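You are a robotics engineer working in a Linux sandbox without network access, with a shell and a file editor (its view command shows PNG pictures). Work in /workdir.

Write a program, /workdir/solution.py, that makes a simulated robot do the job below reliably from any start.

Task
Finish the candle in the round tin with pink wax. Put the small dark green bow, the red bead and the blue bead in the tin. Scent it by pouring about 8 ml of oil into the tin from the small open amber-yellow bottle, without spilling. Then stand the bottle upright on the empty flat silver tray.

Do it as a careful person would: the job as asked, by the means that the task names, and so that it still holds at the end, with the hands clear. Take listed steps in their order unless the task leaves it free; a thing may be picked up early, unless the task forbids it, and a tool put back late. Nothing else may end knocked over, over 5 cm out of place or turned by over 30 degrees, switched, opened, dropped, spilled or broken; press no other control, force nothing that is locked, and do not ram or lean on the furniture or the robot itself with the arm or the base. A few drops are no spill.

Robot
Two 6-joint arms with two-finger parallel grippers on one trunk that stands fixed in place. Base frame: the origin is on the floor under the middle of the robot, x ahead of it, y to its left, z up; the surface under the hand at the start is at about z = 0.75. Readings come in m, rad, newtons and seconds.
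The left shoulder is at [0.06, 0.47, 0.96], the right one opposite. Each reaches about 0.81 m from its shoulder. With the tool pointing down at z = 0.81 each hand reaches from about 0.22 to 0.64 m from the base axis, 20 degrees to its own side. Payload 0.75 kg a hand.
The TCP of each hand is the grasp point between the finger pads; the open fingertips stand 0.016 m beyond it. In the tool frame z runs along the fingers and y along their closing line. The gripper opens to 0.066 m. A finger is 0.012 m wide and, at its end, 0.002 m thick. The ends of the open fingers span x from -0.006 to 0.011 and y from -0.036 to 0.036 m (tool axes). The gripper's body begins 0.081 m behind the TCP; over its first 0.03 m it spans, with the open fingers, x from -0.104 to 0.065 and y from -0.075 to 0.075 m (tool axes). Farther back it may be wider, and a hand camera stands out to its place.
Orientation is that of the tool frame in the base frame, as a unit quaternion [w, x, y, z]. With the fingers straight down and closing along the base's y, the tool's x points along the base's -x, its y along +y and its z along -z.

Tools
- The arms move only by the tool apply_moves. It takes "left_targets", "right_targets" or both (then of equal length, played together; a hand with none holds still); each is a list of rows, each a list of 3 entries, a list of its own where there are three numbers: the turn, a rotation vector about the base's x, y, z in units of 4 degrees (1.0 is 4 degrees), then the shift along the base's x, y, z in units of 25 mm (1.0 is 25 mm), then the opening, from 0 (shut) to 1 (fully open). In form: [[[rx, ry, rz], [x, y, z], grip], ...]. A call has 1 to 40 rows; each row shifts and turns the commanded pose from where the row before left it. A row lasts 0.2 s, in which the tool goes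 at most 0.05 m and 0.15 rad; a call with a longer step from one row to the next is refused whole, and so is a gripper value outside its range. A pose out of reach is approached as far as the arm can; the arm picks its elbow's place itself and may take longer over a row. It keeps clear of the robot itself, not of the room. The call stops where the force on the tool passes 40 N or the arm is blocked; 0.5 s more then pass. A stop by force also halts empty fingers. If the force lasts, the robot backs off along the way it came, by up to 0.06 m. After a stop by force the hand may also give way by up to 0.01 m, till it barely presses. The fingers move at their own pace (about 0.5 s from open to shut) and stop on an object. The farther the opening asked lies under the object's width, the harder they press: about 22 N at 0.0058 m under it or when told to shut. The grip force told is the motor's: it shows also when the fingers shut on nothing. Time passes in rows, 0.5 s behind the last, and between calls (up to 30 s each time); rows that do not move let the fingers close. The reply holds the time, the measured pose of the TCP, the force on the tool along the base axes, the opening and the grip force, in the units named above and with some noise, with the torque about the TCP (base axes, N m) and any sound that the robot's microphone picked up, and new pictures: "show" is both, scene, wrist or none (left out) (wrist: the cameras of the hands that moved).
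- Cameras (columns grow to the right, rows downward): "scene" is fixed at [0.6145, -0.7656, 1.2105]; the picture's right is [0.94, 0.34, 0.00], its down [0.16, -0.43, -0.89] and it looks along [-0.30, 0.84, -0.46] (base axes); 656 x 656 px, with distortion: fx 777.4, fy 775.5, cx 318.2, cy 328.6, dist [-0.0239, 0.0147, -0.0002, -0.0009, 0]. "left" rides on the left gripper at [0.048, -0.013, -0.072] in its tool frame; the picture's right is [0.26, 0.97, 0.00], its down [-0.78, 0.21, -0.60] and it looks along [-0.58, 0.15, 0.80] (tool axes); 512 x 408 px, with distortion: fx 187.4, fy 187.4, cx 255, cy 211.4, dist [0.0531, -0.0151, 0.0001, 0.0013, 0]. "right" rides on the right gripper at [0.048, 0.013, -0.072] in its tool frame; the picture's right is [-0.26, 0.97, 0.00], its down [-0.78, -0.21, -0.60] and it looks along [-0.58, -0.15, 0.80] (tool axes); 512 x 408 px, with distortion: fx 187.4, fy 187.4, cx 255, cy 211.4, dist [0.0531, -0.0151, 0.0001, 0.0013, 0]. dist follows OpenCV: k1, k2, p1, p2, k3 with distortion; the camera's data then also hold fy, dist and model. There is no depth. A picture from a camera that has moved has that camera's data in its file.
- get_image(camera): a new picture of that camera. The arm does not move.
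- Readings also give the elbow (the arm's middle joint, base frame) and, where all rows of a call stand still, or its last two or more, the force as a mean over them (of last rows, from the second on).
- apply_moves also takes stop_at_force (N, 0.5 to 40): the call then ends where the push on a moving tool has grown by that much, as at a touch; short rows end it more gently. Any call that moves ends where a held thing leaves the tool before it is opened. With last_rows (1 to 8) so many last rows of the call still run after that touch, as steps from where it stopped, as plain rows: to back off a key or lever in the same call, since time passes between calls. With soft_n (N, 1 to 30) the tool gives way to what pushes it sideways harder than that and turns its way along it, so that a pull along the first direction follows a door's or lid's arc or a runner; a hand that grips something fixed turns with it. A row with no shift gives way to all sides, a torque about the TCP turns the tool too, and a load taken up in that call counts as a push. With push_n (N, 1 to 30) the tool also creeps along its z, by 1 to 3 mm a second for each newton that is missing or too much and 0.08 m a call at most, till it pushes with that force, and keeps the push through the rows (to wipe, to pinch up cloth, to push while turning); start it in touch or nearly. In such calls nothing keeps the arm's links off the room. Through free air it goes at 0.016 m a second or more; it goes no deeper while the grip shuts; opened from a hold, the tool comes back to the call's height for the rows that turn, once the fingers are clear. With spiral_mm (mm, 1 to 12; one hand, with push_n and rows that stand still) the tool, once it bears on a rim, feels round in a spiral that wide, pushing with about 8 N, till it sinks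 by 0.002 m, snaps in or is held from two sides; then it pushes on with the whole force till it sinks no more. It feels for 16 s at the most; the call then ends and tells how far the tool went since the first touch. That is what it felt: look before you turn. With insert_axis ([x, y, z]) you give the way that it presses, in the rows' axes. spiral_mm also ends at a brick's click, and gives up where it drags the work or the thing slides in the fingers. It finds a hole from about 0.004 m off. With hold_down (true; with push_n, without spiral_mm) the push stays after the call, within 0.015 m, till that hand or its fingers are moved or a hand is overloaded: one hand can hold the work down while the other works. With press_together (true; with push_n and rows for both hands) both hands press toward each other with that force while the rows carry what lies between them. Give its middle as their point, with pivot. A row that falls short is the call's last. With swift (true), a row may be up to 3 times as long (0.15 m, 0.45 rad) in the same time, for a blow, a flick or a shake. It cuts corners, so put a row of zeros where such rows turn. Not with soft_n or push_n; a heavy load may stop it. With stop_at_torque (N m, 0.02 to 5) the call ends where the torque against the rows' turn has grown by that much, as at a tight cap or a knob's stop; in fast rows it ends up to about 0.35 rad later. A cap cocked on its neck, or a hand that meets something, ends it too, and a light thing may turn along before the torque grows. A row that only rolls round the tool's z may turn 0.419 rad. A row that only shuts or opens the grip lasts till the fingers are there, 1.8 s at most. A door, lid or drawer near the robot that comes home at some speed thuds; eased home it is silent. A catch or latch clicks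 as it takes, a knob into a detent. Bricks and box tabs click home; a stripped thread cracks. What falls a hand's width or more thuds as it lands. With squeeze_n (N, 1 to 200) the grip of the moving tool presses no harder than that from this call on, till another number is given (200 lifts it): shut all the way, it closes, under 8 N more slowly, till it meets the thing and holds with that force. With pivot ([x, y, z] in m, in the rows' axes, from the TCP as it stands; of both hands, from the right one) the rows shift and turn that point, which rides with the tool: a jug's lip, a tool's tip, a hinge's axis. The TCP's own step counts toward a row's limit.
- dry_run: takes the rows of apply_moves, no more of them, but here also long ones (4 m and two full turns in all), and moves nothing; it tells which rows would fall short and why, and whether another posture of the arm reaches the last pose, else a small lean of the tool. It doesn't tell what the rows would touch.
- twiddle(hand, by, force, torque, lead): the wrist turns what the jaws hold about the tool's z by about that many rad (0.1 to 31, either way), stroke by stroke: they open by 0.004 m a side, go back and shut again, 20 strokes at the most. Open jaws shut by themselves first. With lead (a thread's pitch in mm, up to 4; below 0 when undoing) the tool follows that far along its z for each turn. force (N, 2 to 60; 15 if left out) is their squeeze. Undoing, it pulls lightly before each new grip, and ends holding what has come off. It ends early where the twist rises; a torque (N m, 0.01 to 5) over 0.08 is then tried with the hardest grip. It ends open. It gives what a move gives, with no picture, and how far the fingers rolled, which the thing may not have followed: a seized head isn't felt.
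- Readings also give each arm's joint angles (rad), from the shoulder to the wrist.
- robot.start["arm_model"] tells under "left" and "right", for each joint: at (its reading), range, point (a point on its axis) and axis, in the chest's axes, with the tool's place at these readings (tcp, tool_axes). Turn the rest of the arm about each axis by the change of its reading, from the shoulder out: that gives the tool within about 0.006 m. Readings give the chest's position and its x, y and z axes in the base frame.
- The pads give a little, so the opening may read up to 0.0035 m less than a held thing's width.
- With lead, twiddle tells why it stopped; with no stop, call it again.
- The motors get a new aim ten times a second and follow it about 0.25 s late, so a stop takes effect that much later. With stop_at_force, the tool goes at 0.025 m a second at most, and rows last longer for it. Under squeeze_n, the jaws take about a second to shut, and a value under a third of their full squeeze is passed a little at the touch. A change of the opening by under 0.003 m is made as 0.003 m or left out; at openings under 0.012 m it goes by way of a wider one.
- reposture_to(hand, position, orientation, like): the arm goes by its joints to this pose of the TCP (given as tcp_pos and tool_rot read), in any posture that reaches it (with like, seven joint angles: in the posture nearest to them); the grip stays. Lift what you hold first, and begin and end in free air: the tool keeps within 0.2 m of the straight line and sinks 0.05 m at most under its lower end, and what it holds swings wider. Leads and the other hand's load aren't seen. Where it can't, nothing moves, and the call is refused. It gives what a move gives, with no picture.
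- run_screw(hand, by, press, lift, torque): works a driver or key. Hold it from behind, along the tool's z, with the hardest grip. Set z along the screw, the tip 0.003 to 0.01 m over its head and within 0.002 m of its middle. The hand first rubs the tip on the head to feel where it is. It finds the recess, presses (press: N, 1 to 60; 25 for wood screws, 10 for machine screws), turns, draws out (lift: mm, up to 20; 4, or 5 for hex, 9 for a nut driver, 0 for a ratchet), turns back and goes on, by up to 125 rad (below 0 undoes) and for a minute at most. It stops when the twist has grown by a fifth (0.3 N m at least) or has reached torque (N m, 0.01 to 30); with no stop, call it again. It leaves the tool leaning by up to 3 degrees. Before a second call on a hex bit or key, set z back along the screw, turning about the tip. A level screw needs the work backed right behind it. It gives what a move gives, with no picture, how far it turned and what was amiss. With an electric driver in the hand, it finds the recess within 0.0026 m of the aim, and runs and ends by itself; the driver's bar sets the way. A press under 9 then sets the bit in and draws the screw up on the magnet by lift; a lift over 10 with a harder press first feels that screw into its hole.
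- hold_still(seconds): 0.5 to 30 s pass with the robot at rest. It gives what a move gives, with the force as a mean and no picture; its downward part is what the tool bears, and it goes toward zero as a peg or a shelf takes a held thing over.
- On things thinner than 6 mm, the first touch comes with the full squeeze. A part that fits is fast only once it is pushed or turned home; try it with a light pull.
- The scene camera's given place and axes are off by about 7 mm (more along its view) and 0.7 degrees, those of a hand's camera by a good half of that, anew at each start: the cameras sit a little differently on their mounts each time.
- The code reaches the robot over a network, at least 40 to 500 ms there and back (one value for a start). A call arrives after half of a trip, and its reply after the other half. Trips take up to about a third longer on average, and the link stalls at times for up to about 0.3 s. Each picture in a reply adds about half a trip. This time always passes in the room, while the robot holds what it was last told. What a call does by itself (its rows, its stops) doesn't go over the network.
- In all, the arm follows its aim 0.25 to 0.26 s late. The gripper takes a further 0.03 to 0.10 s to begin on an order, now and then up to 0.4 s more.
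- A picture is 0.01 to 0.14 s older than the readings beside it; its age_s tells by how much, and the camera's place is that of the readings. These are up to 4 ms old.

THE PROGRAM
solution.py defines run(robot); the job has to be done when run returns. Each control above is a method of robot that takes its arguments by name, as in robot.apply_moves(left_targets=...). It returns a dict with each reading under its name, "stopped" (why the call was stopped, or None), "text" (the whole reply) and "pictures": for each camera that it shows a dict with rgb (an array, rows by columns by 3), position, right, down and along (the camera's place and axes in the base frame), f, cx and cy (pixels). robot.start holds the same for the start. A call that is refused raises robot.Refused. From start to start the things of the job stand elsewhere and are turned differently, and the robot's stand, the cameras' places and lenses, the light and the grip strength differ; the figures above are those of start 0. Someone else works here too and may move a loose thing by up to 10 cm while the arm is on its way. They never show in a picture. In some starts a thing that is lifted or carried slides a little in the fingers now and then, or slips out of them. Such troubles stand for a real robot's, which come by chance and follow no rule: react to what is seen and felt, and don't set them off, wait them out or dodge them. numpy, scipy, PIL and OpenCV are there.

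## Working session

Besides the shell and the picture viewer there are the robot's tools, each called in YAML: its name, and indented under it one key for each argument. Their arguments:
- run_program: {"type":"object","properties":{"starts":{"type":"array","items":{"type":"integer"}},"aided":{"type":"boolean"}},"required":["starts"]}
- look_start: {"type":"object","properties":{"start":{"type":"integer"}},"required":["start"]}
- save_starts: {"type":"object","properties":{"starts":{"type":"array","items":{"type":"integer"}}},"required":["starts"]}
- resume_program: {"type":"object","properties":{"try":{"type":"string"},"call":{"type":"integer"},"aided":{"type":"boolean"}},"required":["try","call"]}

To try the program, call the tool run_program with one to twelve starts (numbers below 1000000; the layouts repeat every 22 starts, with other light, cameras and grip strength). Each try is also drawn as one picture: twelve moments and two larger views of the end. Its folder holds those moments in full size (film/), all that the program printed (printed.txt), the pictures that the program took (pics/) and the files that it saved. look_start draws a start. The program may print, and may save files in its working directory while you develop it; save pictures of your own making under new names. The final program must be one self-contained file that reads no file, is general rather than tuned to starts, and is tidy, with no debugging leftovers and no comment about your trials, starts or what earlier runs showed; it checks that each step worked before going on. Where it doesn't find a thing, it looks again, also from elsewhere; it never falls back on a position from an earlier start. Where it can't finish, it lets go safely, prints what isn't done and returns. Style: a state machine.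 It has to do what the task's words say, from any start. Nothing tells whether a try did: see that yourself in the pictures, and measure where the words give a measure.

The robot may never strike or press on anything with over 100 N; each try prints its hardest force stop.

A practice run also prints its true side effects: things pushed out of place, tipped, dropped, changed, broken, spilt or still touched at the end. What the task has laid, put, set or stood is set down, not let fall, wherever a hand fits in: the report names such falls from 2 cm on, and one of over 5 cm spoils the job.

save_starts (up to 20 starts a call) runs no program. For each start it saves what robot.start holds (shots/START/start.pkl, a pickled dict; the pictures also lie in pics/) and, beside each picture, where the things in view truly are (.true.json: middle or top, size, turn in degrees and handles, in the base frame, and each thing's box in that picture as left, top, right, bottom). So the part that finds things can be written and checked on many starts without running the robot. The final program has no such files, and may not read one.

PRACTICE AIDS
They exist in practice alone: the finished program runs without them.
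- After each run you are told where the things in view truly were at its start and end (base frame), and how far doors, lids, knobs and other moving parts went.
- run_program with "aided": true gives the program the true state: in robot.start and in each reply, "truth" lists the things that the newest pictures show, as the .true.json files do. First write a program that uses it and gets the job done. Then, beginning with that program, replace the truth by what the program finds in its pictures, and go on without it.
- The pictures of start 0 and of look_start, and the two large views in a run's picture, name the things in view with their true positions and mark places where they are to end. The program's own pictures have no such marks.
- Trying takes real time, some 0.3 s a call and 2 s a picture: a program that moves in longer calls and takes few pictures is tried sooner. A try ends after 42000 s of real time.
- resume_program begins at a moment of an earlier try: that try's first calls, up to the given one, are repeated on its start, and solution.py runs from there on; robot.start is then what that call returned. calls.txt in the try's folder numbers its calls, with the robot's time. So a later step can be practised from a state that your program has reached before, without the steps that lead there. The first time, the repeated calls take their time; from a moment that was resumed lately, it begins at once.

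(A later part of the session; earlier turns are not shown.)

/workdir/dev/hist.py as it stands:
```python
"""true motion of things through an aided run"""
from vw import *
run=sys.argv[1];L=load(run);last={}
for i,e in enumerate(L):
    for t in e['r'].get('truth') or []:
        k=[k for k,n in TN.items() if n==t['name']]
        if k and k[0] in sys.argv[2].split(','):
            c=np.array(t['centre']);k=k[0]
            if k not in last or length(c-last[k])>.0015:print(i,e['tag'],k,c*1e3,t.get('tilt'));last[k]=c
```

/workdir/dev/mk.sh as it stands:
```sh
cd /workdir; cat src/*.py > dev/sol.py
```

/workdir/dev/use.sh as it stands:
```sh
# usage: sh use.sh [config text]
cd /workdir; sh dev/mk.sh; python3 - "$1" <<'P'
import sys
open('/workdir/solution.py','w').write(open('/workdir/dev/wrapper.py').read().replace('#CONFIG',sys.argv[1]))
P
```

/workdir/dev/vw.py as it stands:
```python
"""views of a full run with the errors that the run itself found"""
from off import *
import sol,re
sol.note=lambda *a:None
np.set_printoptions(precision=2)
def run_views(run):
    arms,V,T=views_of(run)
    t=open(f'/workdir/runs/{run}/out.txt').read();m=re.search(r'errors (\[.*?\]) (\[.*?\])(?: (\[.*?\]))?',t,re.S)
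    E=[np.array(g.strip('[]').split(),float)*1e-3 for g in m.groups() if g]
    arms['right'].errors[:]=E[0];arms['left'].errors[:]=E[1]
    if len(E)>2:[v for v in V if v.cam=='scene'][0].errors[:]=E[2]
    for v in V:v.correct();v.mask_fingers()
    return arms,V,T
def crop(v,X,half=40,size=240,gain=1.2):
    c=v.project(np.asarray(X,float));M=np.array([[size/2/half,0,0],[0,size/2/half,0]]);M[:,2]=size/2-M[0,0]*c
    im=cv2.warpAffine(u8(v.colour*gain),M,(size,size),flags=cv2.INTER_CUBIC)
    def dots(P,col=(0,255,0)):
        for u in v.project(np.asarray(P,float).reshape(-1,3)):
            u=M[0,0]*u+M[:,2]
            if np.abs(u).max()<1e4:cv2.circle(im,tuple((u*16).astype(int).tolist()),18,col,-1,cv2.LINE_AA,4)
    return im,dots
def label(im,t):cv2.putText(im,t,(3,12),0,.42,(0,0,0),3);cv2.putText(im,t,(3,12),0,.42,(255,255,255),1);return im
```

```bash
cd /workdir; sh dev/use.sh ""
```

```text
(no output)
```

run_program:
  starts: [66,67,68,69,70,71,72,73,74,75,76,77]
  aided: true

```text
start 66: the program ran to its end; ended at 1102 s after 493 calls; force stops 0; side effects: none; picture: runs/020_start66/film.png
truly, at the start (base frame, m): green resin bow middle [0.487, -0.269, 0.752], turned -42.0 degrees; candle tin middle [0.537, -0.193, 0.763], turned 66.0 degrees; red glass bead middle [0.297, -0.093, 0.757], turned 19.0 degrees; blue glass bead middle [0.529, -0.322, 0.757], turned 5.0 degrees; yellow fragrance oil bottle middle [0.405, -0.031, 0.783], turned -56.0 degrees; cooling tray middle [0.412, 0.181, 0.756], turned 101.0 degrees; yellow fragrance oil bottle cap middle [0.36, -0.09, 0.757], turned -90.0 degrees; white glass bead middle [0.48, -0.31, 0.757], turned -90.0 degrees; hot plate dial middle [0.625, -0.021, 0.778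], turned to 0.0 degrees (shut 0.0, open 243.0); steel stirring spoon middle [0.678, 0.011, 0.858], turned 28.0 degrees; steel melting pot middle [0.669, 0.029, 0.85], turned -97.0 degrees; tweezers leaf middle [0.655, -0.4, 0.755], turned to -0.0 degrees (shut 6.0, open 0.0); steel tweezers middle [0.668, -0.408, 0.754], turned 1.0 degrees; hot plate middle [0.71, 0.016, 0.785], turned -91.0 degrees; blue socket button middle [0.676, 0.242, 0.781], slid to -0.0 (shut 0.0, open 0.003); hot plate plug middle [0.712, 0.22, 0.791], turned -95.0 degrees
truly, at the end (base frame, m): candle tin middle [0.537, -0.193, 0.763], turned 66.0 degrees; red glass bead middle [0.297, -0.093, 0.757], turned 19.0 degrees; blue glass bead middle [0.529, -0.322, 0.757], turned 5.0 degrees; yellow fragrance oil bottle middle [0.405, -0.031, 0.783], turned -56.0 degrees; cooling tray middle [0.412, 0.181, 0.756], turned 101.0 degrees; white glass bead middle [0.48, -0.31, 0.757], turned -90.0 degrees; glue gun plug middle [0.613, 0.482, 0.757], turned -70.0 degrees; kitchen scale tare button middle [0.539, 0.725, 0.769], slid to -0.0 (shut 0.0, open 0.002); yellow fragrance oil bottle cap middle [0.36, -0.09, 0.757], turned -90.0 degrees
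truly, parts that move: hot plate dial turns from 0 (shut) to 243 (open) degrees: 0 at the start, 0 to 0 on the way, 0 at the end; tweezers leaf turns from 6 (shut) to 0 (open) degrees: -0 at the start, -0 to -0 on the way, -0 at the end; blue socket button slides from 0 (shut) to 3 (open) mm: -0 at the start, -0 to -0 on the way, -0 at the end; green socket button slides from 0 (shut) to 3 (open) mm: -0 at the start, -0 to -0 on the way, -0 at the end; red socket button slides from 0 (shut) to 3 (open) mm: -0 at the start, -0 to -0 on the way, -0 at the end; yellow socket button slides from 0 (shut) to 3 (open) mm: -0 at the start, -0 to -0 on the way, -0 at the end; orange socket button slides from 0 (shut) to 3 (open) mm: -0 at the start, -0 to -0 on the way, -0 at the end; kitchen scale tare button slides from 0 (shut) to 2 (open) mm: -0 at the start, -0 to -0 on the way, -0 at the end
drop: the green bow is not seen in the tin
approach: the green bow is not seen
approach: the green bow is not seen
approach: the green bow is not seen
approach: the green bow is not seen
approach: the green bow is not seen
approach: the green bow is not seen
approach: the green bow is not seen
approach: the green bow is not seen
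approach: the green bow is not seen
not done: the green bow is not in the tin
not done: the red bead is not in the tin
not done: the blue bead is not in the tin
not done: 0.0 ml of 8 ml of oil are poured
not done: the bottle does not stand on the tray

start 67: the program ran to its end; ended at 418 s after 243 calls; force stops 0; side effects: none; picture: runs/020_start67/film.png
truly, at the start (base frame, m): green resin bow middle [0.308, -0.226, 0.752], turned -97.0 degrees; candle tin middle [0.439, -0.115, 0.763], turned -49.0 degrees; red glass bead middle [0.271, -0.083, 0.757], turned -59.0 degrees; blue glass bead middle [0.535, -0.297, 0.757], turned -37.0 degrees; yellow fragrance oil bottle middle [0.479, -0.001, 0.783], turned -95.0 degrees; cooling tray middle [0.344, 0.247, 0.756], turned 39.0 degrees; yellow fragrance oil bottle cap middle [0.36, -0.04, 0.757], turned -90.0 degrees; white glass bead middle [0.48, -0.26, 0.757], turned -90.0 degrees; hot plate dial middle [0.625, 0.029, 0.778], turned to 0.0 degrees (shut 0.0, open 243.0)
truly, at the end (base frame, m): candle tin middle [0.439, -0.115, 0.763], turned -49.0 degrees; red glass bead middle [0.453, -0.109, 0.762], turned -45.0 degrees; blue glass bead middle [0.439, -0.109, 0.766], turned -32.0 degrees; yellow fragrance oil bottle middle [0.365, 0.234, 0.787], turned -14.0 degrees; cooling tray middle [0.344, 0.247, 0.756], turned 39.0 degrees; white glass bead middle [0.48, -0.26, 0.757], turned -90.0 degrees; glue gun plug middle [0.613, 0.532, 0.757], turned -70.0 degrees; green socket button middle [0.685, 0.404, 0.781], slid to -0.0 (shut 0.0, open 0.003); glue gun cord middle [0.676, 0.423, 0.763]; red socket button middle [0.69, 0.461, 0.781], slid to -0.0 (shut 0.0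, open 0.003); steel tweezers middle [0.668, -0.358, 0.754], turned 1.0 degrees
truly, parts that move: hot plate dial turns from 0 (shut) to 243 (open) degrees: 0 at the start, 0 to 0 on the way, 0 at the end; tweezers leaf turns from 6 (shut) to 0 (open) degrees: -0 at the start, -0 to -0 on the way, -0 at the end; blue socket button slides from 0 (shut) to 3 (open) mm: -0 at the start, -0 to -0 on the way, -0 at the end; yellow socket button slides from 0 (shut) to 3 (open) mm: -0 at the start, -0 to -0 on the way, -0 at the end; red socket button slides from 0 (shut) to 3 (open) mm: -0 at the start, -0 to -0 on the way, -0 at the end; green socket button slides from 0 (shut) to 3 (open) mm: -0 at the start, -0 to -0 on the way, -0 at the end; pink table drawer slides from 0 (shut) to 210 (open) mm: 0 at the start, 0 to 0 on the way, 0 at the end
drop: the green bow is not seen in the tin
7.5 ml of 8 ml of oil are poured

start 68: the program ran to its end; ended at 298 s after 197 calls; force stops 0; side effects: none; picture: runs/020_start68/film.png
truly, at the start (base frame, m): green resin bow middle [0.414, -0.301, 0.752], turned 44.0 degrees; candle tin middle [0.548, -0.047, 0.763], turned 115.0 degrees; red glass bead middle [0.336, -0.193, 0.757], turned 175.0 degrees; blue glass bead middle [0.415, -0.23, 0.757], turned -61.0 degrees; yellow fragrance oil bottle middle [0.482, 0.035, 0.783], turned 92.0 degrees; cooling tray middle [0.411, 0.208, 0.756], turned 174.0 degrees; yellow fragrance oil bottle cap middle [0.36, -0.04, 0.757], turned -90.0 degrees; white glass bead middle [0.48, -0.26, 0.757], turned -90.0 degrees; hot plate dial middle [0.625, 0.029, 0.778], turned to 0.0 degrees (shut 0.0, open 243.0); steel stirring spoon middle [0.678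, 0.061, 0.858], turned 28.0 degrees; tweezers leaf middle [0.655, -0.35, 0.755], turned to -0.0 degrees (shut 6.0, open 0.0); steel tweezers middle [0.668, -0.358, 0.754], turned 1.0 degrees; steel melting pot middle [0.669, 0.079, 0.85], turned -97.0 degrees; hot plate middle [0.71, 0.066, 0.785], turned -91.0 degrees
truly, at the end (base frame, m): candle tin middle [0.547, -0.047, 0.763], turned 115.0 degrees; red glass bead middle [0.535, -0.055, 0.76], turned 138.0 degrees; blue glass bead middle [0.54, -0.042, 0.761], turned -28.0 degrees; yellow fragrance oil bottle middle [0.385, 0.144, 0.787], turned 92.0 degrees; cooling tray middle [0.411, 0.208, 0.756], turned 174.0 degrees; white glass bead middle [0.48, -0.26, 0.757], turned -90.0 degrees; steel tweezers middle [0.668, -0.358, 0.754], turned 1.0 degrees; tweezers leaf middle [0.655, -0.35, 0.755], turned to -0.0 degrees (shut 6.0, open 0.0)
truly, parts that move: hot plate dial turns from 0 (shut) to 243 (open) degrees: 0 at the start, 0 to 0 on the way, 0 at the end; tweezers leaf turns from 6 (shut) to 0 (open) degrees: -0 at the start, -0 to -0 on the way, -0 at the end; blue socket button slides from 0 (shut) to 3 (open) mm: -0 at the start, -0 to -0 on the way, -0 at the end; yellow socket button slides from 0 (shut) to 3 (open) mm: -0 at the start, -0 to -0 on the way, -0 at the end; green socket button slides from 0 (shut) to 3 (open) mm: -0 at the start, -0 to -0 on the way, -0 at the end
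8.5 ml of 8 ml of oil are poured

start 69: the program ran to its end; ended at 364 s after 185 calls; force stops 0; side effects: none; picture: runs/020_start69/film.png
truly, at the start (base frame, m): green resin bow middle [0.568, -0.156, 0.752], turned 160.0 degrees; candle tin middle [0.452, -0.055, 0.763], turned 167.0 degrees; red glass bead middle [0.285, -0.091, 0.757], turned 46.0 degrees; blue glass bead middle [0.606, -0.232, 0.757], turned 146.0 degrees; yellow fragrance oil bottle middle [0.569, 0.026, 0.783], turned -3.0 degrees; cooling tray middle [0.408, 0.227, 0.756], turned 154.0 degrees; yellow fragrance oil bottle cap middle [0.36, -0.04, 0.757], turned -90.0 degrees; white glass bead middle [0.48, -0.26, 0.757], turned -90.0 degrees; hot plate dial middle [0.625, 0.029, 0.778], turned to 0.0 degrees (shut 0.0, open 243.0); steel stirring spoon middle [0.678, 0.061, 0.858], turned 28.0 degrees; steel melting pot middle [0.669, 0.079, 0.85], turned -97.0 degrees; hot plate middle [0.71, 0.066, 0.785], turned -91.0 degrees
truly, at the end (base frame, m): green resin bow middle [0.459, -0.064, 0.756], turned -172.0 degrees; candle tin middle [0.452, -0.057, 0.763], turned 160.0 degrees; red glass bead middle [0.451, -0.043, 0.761], turned 112.0 degrees; blue glass bead middle [0.443, -0.057, 0.761], turned -180.0 degrees; yellow fragrance oil bottle middle [0.377, 0.17, 0.787], turned 11.0 degrees; cooling tray middle [0.408, 0.227, 0.756], turned 154.0 degrees; white glass bead middle [0.48, -0.26, 0.757], turned -90.0 degrees; steel tweezers middle [0.668, -0.358, 0.754], turned 1.0 degrees; tweezers leaf middle [0.655, -0.35, 0.755], turned to -0.0 degrees (shut 6.0, open 0.0)
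truly, parts that move: hot plate dial turns from 0 (shut) to 243 (open) degrees: 0 at the start, 0 to 0 on the way, 0 at the end; tweezers leaf turns from 6 (shut) to 0 (open) degrees: -0 at the start, -0 to -0 on the way, -0 at the end; blue socket button slides from 0 (shut) to 3 (open) mm: -0 at the start, -0 to -0 on the way, -0 at the end; green socket button slides from 0 (shut) to 3 (open) mm: -0 at the start, -0 to -0 on the way, -0 at the end; yellow socket button slides from 0 (shut) to 3 (open) mm: -0 at the start, -0 to -0 on the way, -0 at the end
8.2 ml of 8 ml of oil are poured

start 70: the program ran to its end; ended at 296 s after 185 calls; force stops 0; side effects: none; picture: runs/020_start70/film.png
truly, at the start (base frame, m): green resin bow middle [0.447, -0.082, 0.752], turned 16.0 degrees; candle tin middle [0.546, -0.047, 0.763], turned 22.0 degrees; red glass bead middle [0.305, -0.153, 0.757], turned -64.0 degrees; blue glass bead middle [0.455, -0.299, 0.757], turned -159.0 degrees; yellow fragrance oil bottle middle [0.568, 0.037, 0.783], turned 78.0 degrees; cooling tray middle [0.298, 0.219, 0.756], turned 6.0 degrees; white glass bead middle [0.48, -0.26, 0.757], turned -90.0 degrees; yellow fragrance oil bottle cap middle [0.36, -0.04, 0.757], turned -90.0 degrees; hot plate dial middle [0.625, 0.029, 0.778], turned to 0.0 degrees (shut 0.0, open 243.0); steel stirring spoon middle [0.678, 0.061, 0.858], turned 28.0 degrees; steel melting pot middle [0.669, 0.079, 0.85], turned -97.0 degrees; tweezers leaf middle [0.655, -0.349, 0.755], turned to -0.0 degrees (shut 6.0, open 0.0); steel tweezers middle [0.668, -0.358, 0.754], turned 1.0 degrees; hot plate middle [0.71, 0.066, 0.785], turned -91.0 degrees; blue socket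 button middle [0.676, 0.292, 0.781], slid to -0.0 (shut 0.0, open 0.003)
truly, at the end (base frame, m): green resin bow middle [0.55, -0.037, 0.756], turned -1.0 degrees; candle tin middle [0.546, -0.048, 0.763], turned 21.0 degrees; red glass bead middle [0.534, -0.054, 0.761], turned -70.0 degrees; blue glass bead middle [0.553, -0.061, 0.761], turned 167.0 degrees; yellow fragrance oil bottle middle [0.302, 0.176, 0.787], turned 137.0 degrees; cooling tray middle [0.298, 0.219, 0.756], turned 6.0 degrees; white glass bead middle [0.48, -0.26, 0.757], turned -90.0 degrees; glue gun plug middle [0.613, 0.533, 0.757], turned -70.0 degrees; steel tweezers middle [0.668, -0.358, 0.754], turned 1.0 degrees; tweezers leaf middle [0.655, -0.349, 0.755], turned to -0.0 degrees (shut 6.0, open 0.0)
truly, parts that move: hot plate dial turns from 0 (shut) to 243 (open) degrees: 0 at the start, 0 to 0 on the way, 0 at the end; tweezers leaf turns from 6 (shut) to 0 (open) degrees: -0 at the start, -0 to -0 on the way, -0 at the end; blue socket button slides from 0 (shut) to 3 (open) mm: -0 at the start, -0 to -0 on the way, -0 at the end; yellow socket button slides from 0 (shut) to 3 (open) mm: -0 at the start, -0 to -0 on the way, -0 at the end; green socket button slides from 0 (shut) to 3 (open) mm: -0 at the start, -0 to -0 on the way, -0 at the end; red socket button slides from 0 (shut) to 3 (open) mm: -0 at the start, -0 to -0 on the way, -0 at the end; pink table drawer slides from 0 (shut) to 210 (open) mm: 0 at the start, 0 to 0 on the way, 0 at the end
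7.7 ml of 8 ml of oil are poured

start 71: the program ran to its end; ended at 277 s after 191 calls; force stops 0; side effects: none; picture: runs/020_start71/film.png
truly, at the start (base frame, m): green resin bow middle [0.361, -0.268, 0.752], turned 87.0 degrees; candle tin middle [0.556, -0.106, 0.763], turned -174.0 degrees; red glass bead middle [0.356, -0.132, 0.757], turned 132.0 degrees; blue glass bead middle [0.493, -0.222, 0.757], turned 57.0 degrees; yellow fragrance oil bottle middle [0.572, -0.011, 0.783], turned 4.0 degrees; cooling tray middle [0.349, 0.225, 0.756], turned -46.0 degrees; yellow fragrance oil bottle cap middle [0.36, -0.09, 0.757], turned -90.0 degrees; white glass bead middle [0.48, -0.31, 0.757], turned -90.0 degrees; hot plate dial middle [0.625, -0.021, 0.778], turned to 0.0 degrees (shut 0.0, open 243.0); steel stirring spoon middle [0.678, 0.011, 0.858], turned 28.0 degrees; steel melting pot middle [0.669, 0.029, 0.85], turned -97.0 degrees; hot plate middle [0.71, 0.016, 0.785], turned -91.0 degrees; blue socket button middle [0.676, 0.242, 0.781], slid to -0.0 (shut 0.0, open 0.003); hot plate plug middle [0.712, 0.22, 0.791], turned -95.0 degrees; yellow socket button middle [0.681, 0.299, 0.781], slid to -0.0 (shut 0.0, open 0.003)
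truly, at the end (base frame, m): green resin bow middle [0.565, -0.108, 0.761], turned -7.0 degrees; candle tin middle [0.554, -0.106, 0.763], turned -177.0 degrees; red glass bead middle [0.543, -0.108, 0.761], turned -143.0 degrees; blue glass bead middle [0.553, -0.092, 0.761], turned -177.0 degrees; yellow fragrance oil bottle middle [0.302, 0.181, 0.787], turned 33.0 degrees; cooling tray middle [0.349, 0.225, 0.756], turned -46.0 degrees; white glass bead middle [0.48, -0.31, 0.757], turned -90.0 degrees; steel tweezers middle [0.668, -0.408, 0.754], turned 1.0 degrees; yellow fragrance oil bottle cap middle [0.36, -0.09, 0.757], turned -90.0 degrees; tweezers leaf middle [0.655, -0.4, 0.755], turned to -0.0 degrees (shut 6.0, open 0.0)
truly, parts that move: hot plate dial turns from 0 (shut) to 243 (open) degrees: 0 at the start, 0 to 0 on the way, 0 at the end; blue socket button slides from 0 (shut) to 3 (open) mm: -0 at the start, -0 to -0 on the way, -0 at the end; yellow socket button slides from 0 (shut) to 3 (open) mm: -0 at the start, -0 to -0 on the way, -0 at the end; tweezers leaf turns from 6 (shut) to 0 (open) degrees: -0 at the start, -0 to -0 on the way, -0 at the end; green socket button slides from 0 (shut) to 3 (open) mm: -0 at the start, -0 to -0 on the way, -0 at the end; red socket button slides from 0 (shut) to 3 (open) mm: -0 at the start, -0 to -0 on the way, -0 at the end
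7.4 ml of 8 ml of oil are poured

start 72: the program ran to its end; ended at 441 s after 228 calls; force stops 0; side effects: none; picture: runs/020_start72/film.png
truly, at the start (base frame, m): green resin bow middle [0.411, -0.176, 0.752], turned -172.0 degrees; candle tin middle [0.365, -0.1, 0.763], turned -33.0 degrees; red glass bead middle [0.254, -0.218, 0.757], turned -68.0 degrees; blue glass bead middle [0.525, -0.046, 0.757], turned -84.0 degrees; yellow fragrance oil bottle middle [0.383, 0.077, 0.783], turned -18.0 degrees; cooling tray middle [0.358, 0.286, 0.756], turned -3.0 degrees; yellow fragrance oil bottle cap middle [0.31, 0.01, 0.757], turned -90.0 degrees; white glass bead middle [0.43, -0.21, 0.757], turned -90.0 degrees; hot plate dial middle [0.575, 0.079, 0.778], turned to 0.0 degrees (shut 0.0, open 243.0); steel stirring spoon middle [0.628, 0.111, 0.858], turned 28.0 degrees; steel melting pot middle [0.619, 0.129, 0.85], turned -97.0 degrees
truly, at the end (base frame, m): candle tin middle [0.366, -0.098, 0.763], turned -33.0 degrees; red glass bead middle [0.379, -0.102, 0.761], turned -89.0 degrees; blue glass bead middle [0.367, -0.108, 0.761], turned -65.0 degrees; yellow fragrance oil bottle middle [0.359, 0.291, 0.787], turned 78.0 degrees; cooling tray middle [0.358, 0.286, 0.756], turned -3.0 degrees; white glass bead middle [0.43, -0.21, 0.757], turned -90.0 degrees; glue gun plug middle [0.563, 0.583, 0.757], turned -70.0 degrees; green socket button middle [0.635, 0.454, 0.781], slid to -0.0 (shut 0.0, open 0.003); yellow socket button middle [0.631, 0.399, 0.781], slid to -0.0 (shut 0.0, open 0.003); glue gun cord middle [0.626, 0.473, 0.763]; red socket button middle [0.64, 0.511, 0.781], slid to -0.0 (shut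 0.0, open 0.003); blue socket button middle [0.626, 0.342, 0.781], slid to -0.0 (shut 0.0, open 0.003); orange socket button middle [0.644, 0.567, 0.781], slid to -0.0 (shut 0.0, open 0.003); power strip middle [0.654, 0.458, 0.765], turned -95.0 degrees; hot plate plug middle [0.662, 0.32, 0.791], turned -95.0 degrees
truly, parts that move: hot plate dial turns from 0 (shut) to 243 (open) degrees: 0 at the start, 0 to 0 on the way, 0 at the end; tweezers leaf turns from 6 (shut) to 0 (open) degrees: -0 at the start, -0 to -0 on the way, -0 at the end; blue socket button slides from 0 (shut) to 3 (open) mm: -0 at the start, -0 to -0 on the way, -0 at the end; yellow socket button slides from 0 (shut) to 3 (open) mm: -0 at the start, -0 to -0 on the way, -0 at the end; green socket button slides from 0 (shut) to 3 (open) mm: -0 at the start, -0 to -0 on the way, -0 at the end; pink table drawer slides from 0 (shut) to 210 (open) mm: 0 at the start, 0 to 0 on the way, 0 at the end; red socket button slides from 0 (shut) to 3 (open) mm: -0 at the start, -0 to -0 on the way, -0 at the end; orange socket button slides from 0 (shut) to 3 (open) mm: -0 at the start, -0 to -0 on the way, -0 at the end
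nip: the green bow has moved
7.5 ml of 8 ml of oil are poured

start 73: the program ran to its end; ended at 282 s after 176 calls; force stops 0; side effects: none; picture: runs/020_start73/film.png
truly, at the start (base frame, m): green resin bow middle [0.323, -0.055, 0.752], turned 102.0 degrees; candle tin middle [0.554, -0.046, 0.763], turned 68.0 degrees; red glass bead middle [0.411, -0.157, 0.757], turned -43.0 degrees; blue glass bead middle [0.445, 0.011, 0.757], turned 65.0 degrees; yellow fragrance oil bottle middle [0.525, 0.106, 0.783], turned 127.0 degrees; cooling tray middle [0.474, 0.25, 0.756], turned -70.0 degrees; white glass bead middle [0.48, -0.21, 0.757], turned -90.0 degrees; yellow fragrance oil bottle cap middle [0.36, 0.01, 0.757], turned -90.0 degrees; tweezers leaf middle [0.655, -0.3, 0.755], turned to -0.0 degrees (shut 6.0, open 0.0); steel tweezers middle [0.668, -0.308, 0.754], turned 1.0 degrees; hot plate dial middle [0.625, 0.079, 0.778], turned to 0.0 degrees (shut 0.0, open 243.0); steel stirring spoon middle [0.678, 0.111, 0.858], turned 28.0 degrees; steel melting pot middle [0.669, 0.129, 0.85], turned -97.0 degrees
truly, at the end (base frame, m): candle tin middle [0.554, -0.046, 0.763], turned 69.0 degrees; red glass bead middle [0.542, -0.055, 0.76], turned -36.0 degrees; blue glass bead middle [0.557, -0.059, 0.761], turned 9.0 degrees; yellow fragrance oil bottle middle [0.478, 0.253, 0.787], turned 153.0 degrees; cooling tray middle [0.475, 0.25, 0.756], turned -70.0 degrees; white glass bead middle [0.48, -0.21, 0.757], turned -90.0 degrees; glue gun plug middle [0.613, 0.582, 0.757], turned -70.0 degrees; green socket button middle [0.685, 0.454, 0.781], slid to -0.0 (shut 0.0, open 0.003); glue gun cord middle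 [0.676, 0.473, 0.763]; blue socket button middle [0.676, 0.342, 0.781], slid to -0.0 (shut 0.0, open 0.003)
truly, parts that move: tweezers leaf turns from 6 (shut) to 0 (open) degrees: -0 at the start, -0 to -0 on the way, -0 at the end; hot plate dial turns from 0 (shut) to 243 (open) degrees: 0 at the start, 0 to 0 on the way, 0 at the end; blue socket button slides from 0 (shut) to 3 (open) mm: -0 at the start, -0 to -0 on the way, -0 at the end; yellow socket button slides from 0 (shut) to 3 (open) mm: -0 at the start, -0 to -0 on the way, -0 at the end; green socket button slides from 0 (shut) to 3 (open) mm: -0 at the start, -0 to -0 on the way, -0 at the end
7.7 ml of 8 ml of oil are poured

start 74: the program ran to its end; ended at 428 s after 278 calls; force stops 0; side effects: none; picture: runs/020_start74/film.png
truly, at the start (base frame, m): green resin bow middle [0.416, -0.36, 0.752], turned -37.0 degrees; candle tin middle [0.57, -0.192, 0.763], turned 94.0 degrees; red glass bead middle [0.301, -0.215, 0.757], turned -70.0 degrees; blue glass bead middle [0.64, -0.288, 0.757], turned 55.0 degrees; yellow fragrance oil bottle middle [0.547, -0.096, 0.783], turned -110.0 degrees; cooling tray middle [0.485, 0.159, 0.756], turned -165.0 degrees; yellow fragrance oil bottle cap middle [0.36, -0.09, 0.757], turned -90.0 degrees; hot plate dial middle [0.625, -0.021, 0.778], turned to 0.0 degrees (shut 0.0, open 243.0); white glass bead middle [0.48, -0.31, 0.757], turned -90.0 degrees; steel stirring spoon middle [0.678, 0.011, 0.858], turned 28.0 degrees; steel melting pot middle [0.669, 0.029, 0.85], turned -97.0 degrees; hot plate middle [0.71, 0.016, 0.785], turned -91.0 degrees
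truly, at the end (base frame, m): candle tin middle [0.568, -0.192, 0.763], turned 98.0 degrees; red glass bead middle [0.559, -0.197, 0.761], turned -102.0 degrees; blue glass bead middle [0.565, -0.178, 0.76], turned 137.0 degrees; yellow fragrance oil bottle middle [0.48, 0.089, 0.787], turned -79.0 degrees; cooling tray middle [0.485, 0.159, 0.756], turned -165.0 degrees; white glass bead middle [0.48, -0.31, 0.757], turned -90.0 degrees; glue gun plug middle [0.613, 0.483, 0.757], turned -70.0 degrees; kitchen scale tare button middle [0.539, 0.725, 0.769], slid to -0.0 (shut 0.0, open 0.002); steel tweezers middle [0.668, -0.408, 0.754], turned 1.0 degrees; tweezers leaf middle [0.655, -0.399, 0.755], turned to -0.0 degrees (shut 6.0, open 0.0); yellow fragrance oil bottle cap middle [0.36, -0.09, 0.757], turned -90.0 degrees
truly, parts that move: hot plate dial turns from 0 (shut) to 243 (open) degrees: 0 at the start, 0 to 0 on the way, 0 at the end; tweezers leaf turns from 6 (shut) to 0 (open) degrees: -0 at the start, -0 to -0 on the way, -0 at the end; blue socket button slides from 0 (shut) to 3 (open) mm: -0 at the start, -0 to -0 on the way, -0 at the end; yellow socket button slides from 0 (shut) to 3 (open) mm: -0 at the start, -0 to -0 on the way, -0 at the end; green socket button slides from 0 (shut) to 3 (open) mm: -0 at the start, -0 to -0 on the way, -0 at the end; red socket button slides from 0 (shut) to 3 (open) mm: -0 at the start, -0 to -0 on the way, -0 at the end; kitchen scale tare button slides from 0 (shut) to 2 (open) mm: -0 at the start, -0 to -0 on the way, -0 at the end; pink table drawer slides from 0 (shut) to 210 (open) mm: 0 at the start, 0 to 0 on the way, 0 at the end
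pour: the tin is not seen
pour: the tin is not seen
7.6 ml of 8 ml of oil are poured

start 75: the program ran to its end; ended at 287 s after 174 calls; force stops 0; side effects: none; picture: runs/020_start75/film.png
truly, at the start (base frame, m): green resin bow middle [0.346, -0.144, 0.752], turned -133.0 degrees; candle tin middle [0.435, -0.156, 0.763], turned 81.0 degrees; red glass bead middle [0.417, -0.263, 0.757], turned -67.0 degrees; blue glass bead middle [0.543, -0.155, 0.757], turned 23.0 degrees; yellow fragrance oil bottle middle [0.416, -0.076, 0.783], turned 57.0 degrees; cooling tray middle [0.468, 0.117, 0.756], turned 152.0 degrees; yellow fragrance oil bottle cap middle [0.36, -0.09, 0.757], turned -90.0 degrees; hot plate dial middle [0.625, -0.021, 0.778], turned to 0.0 degrees (shut 0.0, open 243.0); steel stirring spoon middle [0.678, 0.011, 0.858], turned 28.0 degrees; steel melting pot middle [0.669, 0.029, 0.85], turned -97.0 degrees; white glass bead middle [0.48, -0.31, 0.757], turned -90.0 degrees; hot plate middle [0.71, 0.016, 0.785], turned -91.0 degrees; blue socket button middle [0.676, 0.242, 0.781], slid to -0.0 (shut 0.0, open 0.003)
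truly, at the end (base frame, m): green resin bow middle [0.442, -0.147, 0.761], turned -124.0 degrees; candle tin middle [0.435, -0.155, 0.763], turned 83.0 degrees; red glass bead middle [0.428, -0.159, 0.761], turned -42.0 degrees; blue glass bead middle [0.441, -0.167, 0.761], turned 85.0 degrees; yellow fragrance oil bottle middle [0.448, 0.08, 0.787], turned 107.0 degrees; cooling tray middle [0.468, 0.117, 0.756], turned 152.0 degrees; white glass bead middle [0.48, -0.31, 0.757], turned -90.0 degrees; steel tweezers middle [0.668, -0.408, 0.754], turned 1.0 degrees; tweezers leaf middle [0.655, -0.399, 0.755], turned to -0.0 degrees (shut 6.0, open 0.0); yellow fragrance oil bottle cap middle [0.36, -0.09, 0.757], turned -90.0 degrees
truly, parts that move: hot plate dial turns from 0 (shut) to 243 (open) degrees: 0 at the start, 0 to 0 on the way, 0 at the end; blue socket button slides from 0 (shut) to 3 (open) mm: -0 at the start, -0 to -0 on the way, -0 at the end; tweezers leaf turns from 6 (shut) to 0 (open) degrees: -0 at the start, -0 to -0 on the way, -0 at the end; yellow socket button slides from 0 (shut) to 3 (open) mm: -0 at the start, -0 to -0 on the way, -0 at the end; green socket button slides from 0 (shut) to 3 (open) mm: -0 at the start, -0 to -0 on the way, -0 at the end; red socket button slides from 0 (shut) to 3 (open) mm: -0 at the start, -0 to -0 on the way, -0 at the end; kitchen scale tare button slides from 0 (shut) to 2 (open) mm: -0 at the start, -0 to -0 on the way, -0 at the end
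7.4 ml of 8 ml of oil are poured

start 76: the program ran to its end; ended at 437 s after 235 calls; force stops 0; side effects: none; picture: runs/020_start76/film.png
truly, at the start (base frame, m): green resin bow middle [0.502, -0.058, 0.752], turned -20.0 degrees; candle tin middle [0.395, -0.064, 0.763], turned 143.0 degrees; red glass bead middle [0.263, -0.097, 0.757], turned -137.0 degrees; blue glass bead middle [0.554, -0.204, 0.757], turned 3.0 degrees; yellow fragrance oil bottle middle [0.451, 0.098, 0.783], turned -108.0 degrees; cooling tray middle [0.425, 0.275, 0.756], turned -82.0 degrees; white glass bead middle [0.43, -0.21, 0.757], turned -90.0 degrees; yellow fragrance oil bottle cap middle [0.31, 0.01, 0.757], turned -90.0 degrees; hot plate dial middle [0.575, 0.079, 0.778], turned to 0.0 degrees (shut 0.0, open 243.0); tweezers leaf middle [0.605, -0.3, 0.755], turned to -0.0 degrees (shut 6.0, open 0.0); steel tweezers middle [0.618, -0.308, 0.754], turned 1.0 degrees; steel stirring spoon middle [0.628, 0.111, 0.858], turned 28.0 degrees; steel melting pot middle [0.619, 0.129, 0.85], turned -97.0 degrees
truly, at the end (base frame, m): candle tin middle [0.396, -0.064, 0.763], turned 144.0 degrees; blue glass bead middle [0.4, -0.055, 0.761], turned -53.0 degrees; yellow fragrance oil bottle middle [0.396, 0.288, 0.787], turned -64.0 degrees; cooling tray middle [0.425, 0.275, 0.756], turned -82.0 degrees; white glass bead middle [0.43, -0.21, 0.757], turned -90.0 degrees; glue gun plug middle [0.563, 0.582, 0.757], turned -70.0 degrees; green socket button middle [0.635, 0.454, 0.781], slid to -0.0 (shut 0.0, open 0.003); glue gun cord middle [0.626, 0.473, 0.763]; blue socket button middle [0.626, 0.342, 0.781], slid to -0.0 (shut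 0.0, open 0.003); red socket button middle [0.64, 0.511, 0.781], slid to -0.0 (shut 0.0, open 0.003); steel tweezers middle [0.618, -0.308, 0.754], turned 1.0 degrees; tweezers leaf middle [0.605, -0.3, 0.755], turned to -0.0 degrees (shut 6.0, open 0.0); orange socket button middle [0.644, 0.567, 0.781], slid to -0.0 (shut 0.0, open 0.003); power strip middle [0.654, 0.458, 0.765], turned -95.0 degrees; hot plate plug middle [0.662, 0.32, 0.791], turned -95.0 degrees
truly, parts that move: hot plate dial turns from 0 (shut) to 243 (open) degrees: 0 at the start, 0 to 0 on the way, 0 at the end; tweezers leaf turns from 6 (shut) to 0 (open) degrees: -0 at the start, -0 to -0 on the way, -0 at the end; blue socket button slides from 0 (shut) to 3 (open) mm: -0 at the start, -0 to -0 on the way, -0 at the end; yellow socket button slides from 0 (shut) to 3 (open) mm: -0 at the start, -0 to -0 on the way, -0 at the end; green socket button slides from 0 (shut) to 3 (open) mm: -0 at the start, -0 to -0 on the way, -0 at the end; pink table drawer slides from 0 (shut) to 210 (open) mm: 0 at the start, 0 to 0 on the way, 0 at the end; red socket button slides from 0 (shut) to 3 (open) mm: -0 at the start, -0 to -0 on the way, -0 at the end; orange socket button slides from 0 (shut) to 3 (open) mm: -0 at the start, -0 to -0 on the way, -0 at the end
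nip: the green bow is not in the hand
7.7 ml of 8 ml of oil are poured

start 77: the program ran to its end; ended at 310 s after 178 calls; force stops 0; side effects: none; picture: runs/020_start77/film.png
truly, at the start (base frame, m): green resin bow middle [0.339, -0.075, 0.752], turned -179.0 degrees; candle tin middle [0.568, -0.003, 0.763], turned -45.0 degrees; red glass bead middle [0.269, -0.066, 0.757], turned 44.0 degrees; blue glass bead middle [0.384, -0.174, 0.757], turned -80.0 degrees; yellow fragrance oil bottle middle [0.461, 0.138, 0.783], turned 101.0 degrees; cooling tray middle [0.356, 0.327, 0.756], turned -129.0 degrees; yellow fragrance oil bottle cap middle [0.36, 0.01, 0.757], turned -90.0 degrees; white glass bead middle [0.48, -0.21, 0.757], turned -90.0 degrees; hot plate dial middle [0.625, 0.079, 0.778], turned to 0.0 degrees (shut 0.0, open 243.0); steel stirring spoon middle [0.678, 0.111, 0.858], turned 28.0 degrees; steel melting pot middle [0.669, 0.129, 0.85], turned -97.0 degrees; hot plate middle [0.71, 0.116, 0.785], turned -91.0 degrees; blue socket button middle [0.676, 0.342, 0.781], slid to -0.0 (shut 0.0, open 0.003); hot plate plug middle [0.712, 0.32, 0.791], turned -95.0 degrees; yellow socket button middle [0.681, 0.399, 0.781], slid to -0.0 (shut 0.0, open 0.003); tweezers leaf middle [0.655, -0.299, 0.755], turned to -0.0 degrees (shut 6.0, open 0.0)
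truly, at the end (base frame, m): green resin bow middle [0.554, -0.005, 0.76], turned -141.0 degrees; candle tin middle [0.565, -0.005, 0.763], turned -50.0 degrees; red glass bead middle [0.568, 0.005, 0.761], turned 99.0 degrees; blue glass bead middle [0.574, -0.01, 0.761], turned -85.0 degrees; yellow fragrance oil bottle middle [0.375, 0.316, 0.787], turned 146.0 degrees; cooling tray middle [0.356, 0.327, 0.756], turned -129.0 degrees; white glass bead middle [0.48, -0.21, 0.757], turned -90.0 degrees; glue gun plug middle [0.613, 0.583, 0.757], turned -70.0 degrees; green socket button middle [0.685, 0.454, 0.781], slid to -0.0 (shut 0.0, open 0.003); glue gun cord middle [0.676, 0.473, 0.763]; blue socket button middle [0.676, 0.342, 0.781], slid to -0.0 (shut 0.0, open 0.003); red socket button middle [0.69, 0.511, 0.781], slid to -0.0 (shut 0.0, open 0.003)
truly, parts that move: hot plate dial turns from 0 (shut) to 243 (open) degrees: 0 at the start, 0 to 0 on the way, 0 at the end; blue socket button slides from 0 (shut) to 3 (open) mm: -0 at the start, -0 to -0 on the way, -0 at the end; yellow socket button slides from 0 (shut) to 3 (open) mm: -0 at the start, -0 to -0 on the way, -0 at the end; tweezers leaf turns from 6 (shut) to 0 (open) degrees: -0 at the start, -0 to -0 on the way, -0 at the end; green socket button slides from 0 (shut) to 3 (open) mm: -0 at the start, -0 to -0 on the way, -0 at the end; red socket button slides from 0 (shut) to 3 (open) mm: -0 at the start, -0 to -0 on the way, -0 at the end
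7.6 ml of 8 ml of oil are poured
```

```bash
cd /workdir; grep -E "see green|SEEN green|wax|TROUBLE" runs/020_start66/out.txt | cut -c1-120 | head -30; echo; grep -E "green|wax|TROUBLE" runs/020_start67/out.txt | cut -c1-120 | head -30; echo; grep -B14 -A3 "TROUBLE" runs/020_start74/out.txt | cut -c1-150;  echo; grep -B10 -A1 "TROUBLE" runs/020_start72/out.txt runs/020_start76/out.txt -h | cut -c1-150
```

```text
  see green bow left [ 486.97 -266.86] moved False 1.66
  see green bow scene [ 486.52 -266.81] moved [-0.44  0.05] 1.99
  see green bow right [ 486.09 -265.91] moved [-0.88  0.96] 1.99
  see green bow right [ 486.46 -265.74] moved [0.37 0.17] 1.96
  see green bow right [ 486.21 -265.3 ] moved [-0.25  0.43] 2.02
  wax green bow 1741 0
TROUBLE the green bow is not seen in the tin
  see green bow left [423.6  -28.45] moved False 1.41
  NOT SEEN green bow scene False moved False 0.0
  NOT SEEN green bow right False moved False 0.0
  NOT SEEN green bow scene False moved False 0.0
TROUBLE the green bow is not seen
  see green bow left [423.56 -27.62] moved False 1.35
  NOT SEEN green bow scene False moved False 0.0
  NOT SEEN green bow right False moved False 0.0
  NOT SEEN green bow scene False moved False 0.0
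TROUBLE the green bow is not seen
  see green bow left [424.3  -28.78] moved False 1.38
  NOT SEEN green bow scene False moved False 0.0
  NOT SEEN green bow right False moved False 0.0
  NOT SEEN green bow scene False moved False 0.0
TROUBLE the green bow is not seen
  see green bow left [423.99 -28.45] moved False 1.37
  NOT SEEN green bow scene False moved False 0.0
  NOT SEEN green bow right False moved False 0.0
  NOT SEEN green bow scene False moved False 0.0
TROUBLE the green bow is not seen
  see green bow left [423.99 -28.51] moved False 1.47
  NOT SEEN green bow scene False moved False 0.0
  NOT SEEN green bow right False moved False 0.0

  see green bow left [ 309.26 -226.82] moved False 2.01
  see green bow scene [ 309.38 -227.85] moved [ 0.12 -1.03] 2.02
== approach green bow right call 41 cpu 14
  see green bow right [ 301.86 -262.77] moved [ -7.4  -35.94] 1.97
  see green bow right [ 292.77 -308.02] moved [ -9.09 -45.26] 2.01
  see green bow right [ 292.49 -308.27] moved [-0.28 -0.24] 1.79
== nip green bow right call 47 cpu 14
  see green bow right [ 292.52 -307.76] moved [0.03 0.51] 1.84
  see green bow right [ 292.8  -307.91] moved [ 0.28 -0.14] 1.83
== deliver green bow right call 59 cpu 14
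== drop green bow right call 60 cpu 15
  wax green bow 1741 4
TROUBLE the green bow is not seen in the tin
== recover green bow right call 71 cpu 15
== survey green bow right call 74 cpu 15
  NOT SEEN green bow left False moved False 0.0
  wax green bow 1741 0
== choose green bow right call 114 cpu 23
  wax red bead 1741 139
  wax green bow 1741 9
  wax blue bead 1741 126
  wax green bow 1741 2
  wax red bead 1741 113

  fit [-1.34  0.45  1.12] 0.56
  reach [0.15 0.27 1.11]
  closed 0.0324
  hold [ 2.3   0.44 -3.07] [0.02 0.13] 0.63 0.0324
== deliver bottle right call 134 cpu 19
  see tin scene [ 575.09 -192.11] moved [0.66 1.82] 0.84
  NOT SEEN tray scene [490. 164.] moved [0. 4.] 0.4
== pour bottle right call 135 cpu 20
  hold [ 2.61  0.26 -3.64] [-0.26 -0.07] 0.62 0.0324
  OIL 11.34 0.93 expected
  travel 17 [2.17 1.67 3.78] [ 0.67  0.71  1.54 -1.36  0.74  1.96] top 0.842
  hold [ 3.23 -0.56 -2.95] [ 0.72 -0.35] 0.73 0.0324
  NOT SEEN tin right [ 575.36 -196.07] moved [ 0.93 -2.15] 0.32
  NOT SEEN tin scene [ 572.11 -193.58] moved [-2.32  0.35] 0.4
TROUBLE the tin is not seen
== recover bottle right call 142 cpu 22
== deliver bottle right call 144 cpu 22
  NOT SEEN tin scene [ 571.19 -193.51] moved [-3.24  0.41] 0.32
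  see tray scene [490. 164.] moved [0. 4.] 0.62
== pour bottle right call 145 cpu 22
  NOT SEEN tin right [ 575.48 -197.12] moved [ 1.05 -3.19] 0.39
  NOT SEEN tin scene [ 571.16 -193.52] moved [-3.27  0.4 ] 0.32
TROUBLE the tin is not seen
== recover bottle right call 147 cpu 22
== regrip bottle right call 149 cpu 22
  travel 18 [-0.03 -0.74  1.34] [ 0.54  0.8   1.38 -0.93  1.43  2.23] top 0.841

  see red bead scene [ 256.12 -220.74] moved [-1.48  0.17] 2.27
  see blue bead scene [529.96 -49.21] moved [ 0.14 -0.23] 1.73
  worth right [0.74 0.47]
  worth left [-inf 0.27]
== approach green bow right call 41 cpu 14
  travel 37 [ -7.15  -3.19 -10.33] [ 0.68  0.56  1.59 -0.    1.01  1.47] top 1.009
  see green bow right [ 415.45 -181.33] moved [ 0.16 -0.93] 2.06
== nip green bow right call 43 cpu 14
  reach [0.51 0.53 1.01]
  see green bow right [ 324.67 -224.21] moved [-90.78 -42.88] 2.09
TROUBLE the green bow has moved
== recover green bow right call 48 cpu 14
--
  travel 50 [ -2.38  -5.13 -16.7 ] [ 0.81  0.85  1.11 -0.22  0.91  0.65] top 1.005
  see green bow right [499.22 -55.6 ] moved [-0.48 -1.32] 2.04
== nip green bow right call 43 cpu 13
  reach [-0.79  0.44  0.94]
  see green bow right [499.71 -55.25] moved [0.49 0.35] 2.01
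  reach [-0.73  0.74  1.04]
  see green bow right [500.02 -55.68] moved [ 0.31 -0.43] 2.0
  reach [0.06 0.58 0.21]
  down [3.63 2.87 2.2 ]
  closed 0.0
TROUBLE the green bow is not in the hand
== recover green bow right call 55 cpu 13
```

```bash
cd /workdir/dev; python3 hist.py 020_start66 "green bow" | tail -4; python3 hist.py 020_start67 "green bow,blue bead" | tail -22;  python3 hist.py 020_start76 "green bow,red bead" | tail -32; python3 hist.py 020_start72 "green bow" | head -8
```

```text
60 drop:green bow green bow [ 538. -179.  798.] 21
61 drop:green bow green bow [ 538. -182.  800.] 20
62 drop:green bow green bow [ 536. -184.  774.] 20
63 drop:green bow green bow [ 530. -188.  757.] 0
0  green bow [ 308. -226.  752.] 0
0  blue bead [ 535. -297.  757.] 0
42 approach:green bow green bow [ 307. -232.  753.] 0
43 approach:green bow green bow [ 300. -267.  753.] 0
44 approach:green bow green bow [ 292. -307.  752.] 0
58 nip:green bow green bow [ 293. -308.  753.] 0
59 nip:green bow green bow [ 294. -308.  798.] 0
61 drop:green bow green bow [ 435. -108.  784.] 19
63 drop:green bow green bow [ 440. -106.  789.] 19
64 drop:green bow green bow [ 440. -105.  794.] 19
65 drop:green bow green bow [ 442. -107.  778.] 20
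66 drop:green bow green bow [ 442. -109.  774.] 20
67 drop:green bow green bow [ 440. -106.  773.] 20
68 drop:green bow green bow [ 441. -106.  756.] 0
152 nip:blue bead blue bead [ 535. -294.  757.] 1
153 nip:blue bead blue bead [ 537. -293.  797.] 2
155 drop:blue bead blue bead [ 443. -116.  803.] 11
157 drop:blue bead blue bead [ 443. -114.  797.] 11
158 drop:blue bead blue bead [ 442. -113.  778.] 10
159 drop:blue bead blue bead [ 441. -112.  767.] 16
193 pour:bottle blue bead [ 439. -108.  766.] 42
0  green bow [502. -58. 752.] 0
0  red bead [263. -97. 757.] 0
55 nip:green bow green bow [486. -60. 752.] 0
114 nip:green bow green bow [486. -64. 753.] 3
115 nip:green bow green bow [487. -64. 792.] 4
117 drop:green bow green bow [396. -68. 799.] 12
119 drop:green bow green bow [394. -64. 795.] 12
120 drop:green bow green bow [390. -64. 791.] 13
121 drop:green bow green bow [391. -63. 794.] 13
123 drop:green bow green bow [392. -66. 776.] 12
124 drop:green bow green bow [388. -68. 760.] 90
145 nip:red bead red bead [261. -99. 757.] 8
146 nip:red bead red bead [263. -98. 802.] 8
148 drop:red bead red bead [403. -62. 795.] 15
150 drop:red bead red bead [402. -63. 794.] 14
151 drop:red bead red bead [405. -64. 796.] 14
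152 drop:red bead red bead [405. -65. 778.] 15
153 drop:red bead red bead [405. -68. 761.] 33
206 pour:bottle green bow [387. -67. 761.] 93
208 pour:bottle green bow [386. -65. 760.] 90
208 pour:bottle red bead [407. -67. 761.] 38
213 pour:bottle green bow [392. -70. 760.] 90
215 pour:bottle green bow [392. -68. 760.] 90
215 pour:bottle red bead [409. -67. 761.] 32
218 pour:bottle green bow [392. -70. 760.] 90
0  green bow [ 411. -176.  752.] 0
44 nip:green bow green bow [ 353. -204.  753.] 0
45 nip:green bow green bow [ 321. -220.  752.] 0
103 nip:green bow green bow [ 320. -221.  753.] 0
104 nip:green bow green bow [ 320. -222.  796.] 1
106 drop:green bow green bow [357. -94. 790.] 10
108 drop:green bow green bow [359. -91. 794.] 10
109 drop:green bow green bow [358. -93. 774.] 10
```

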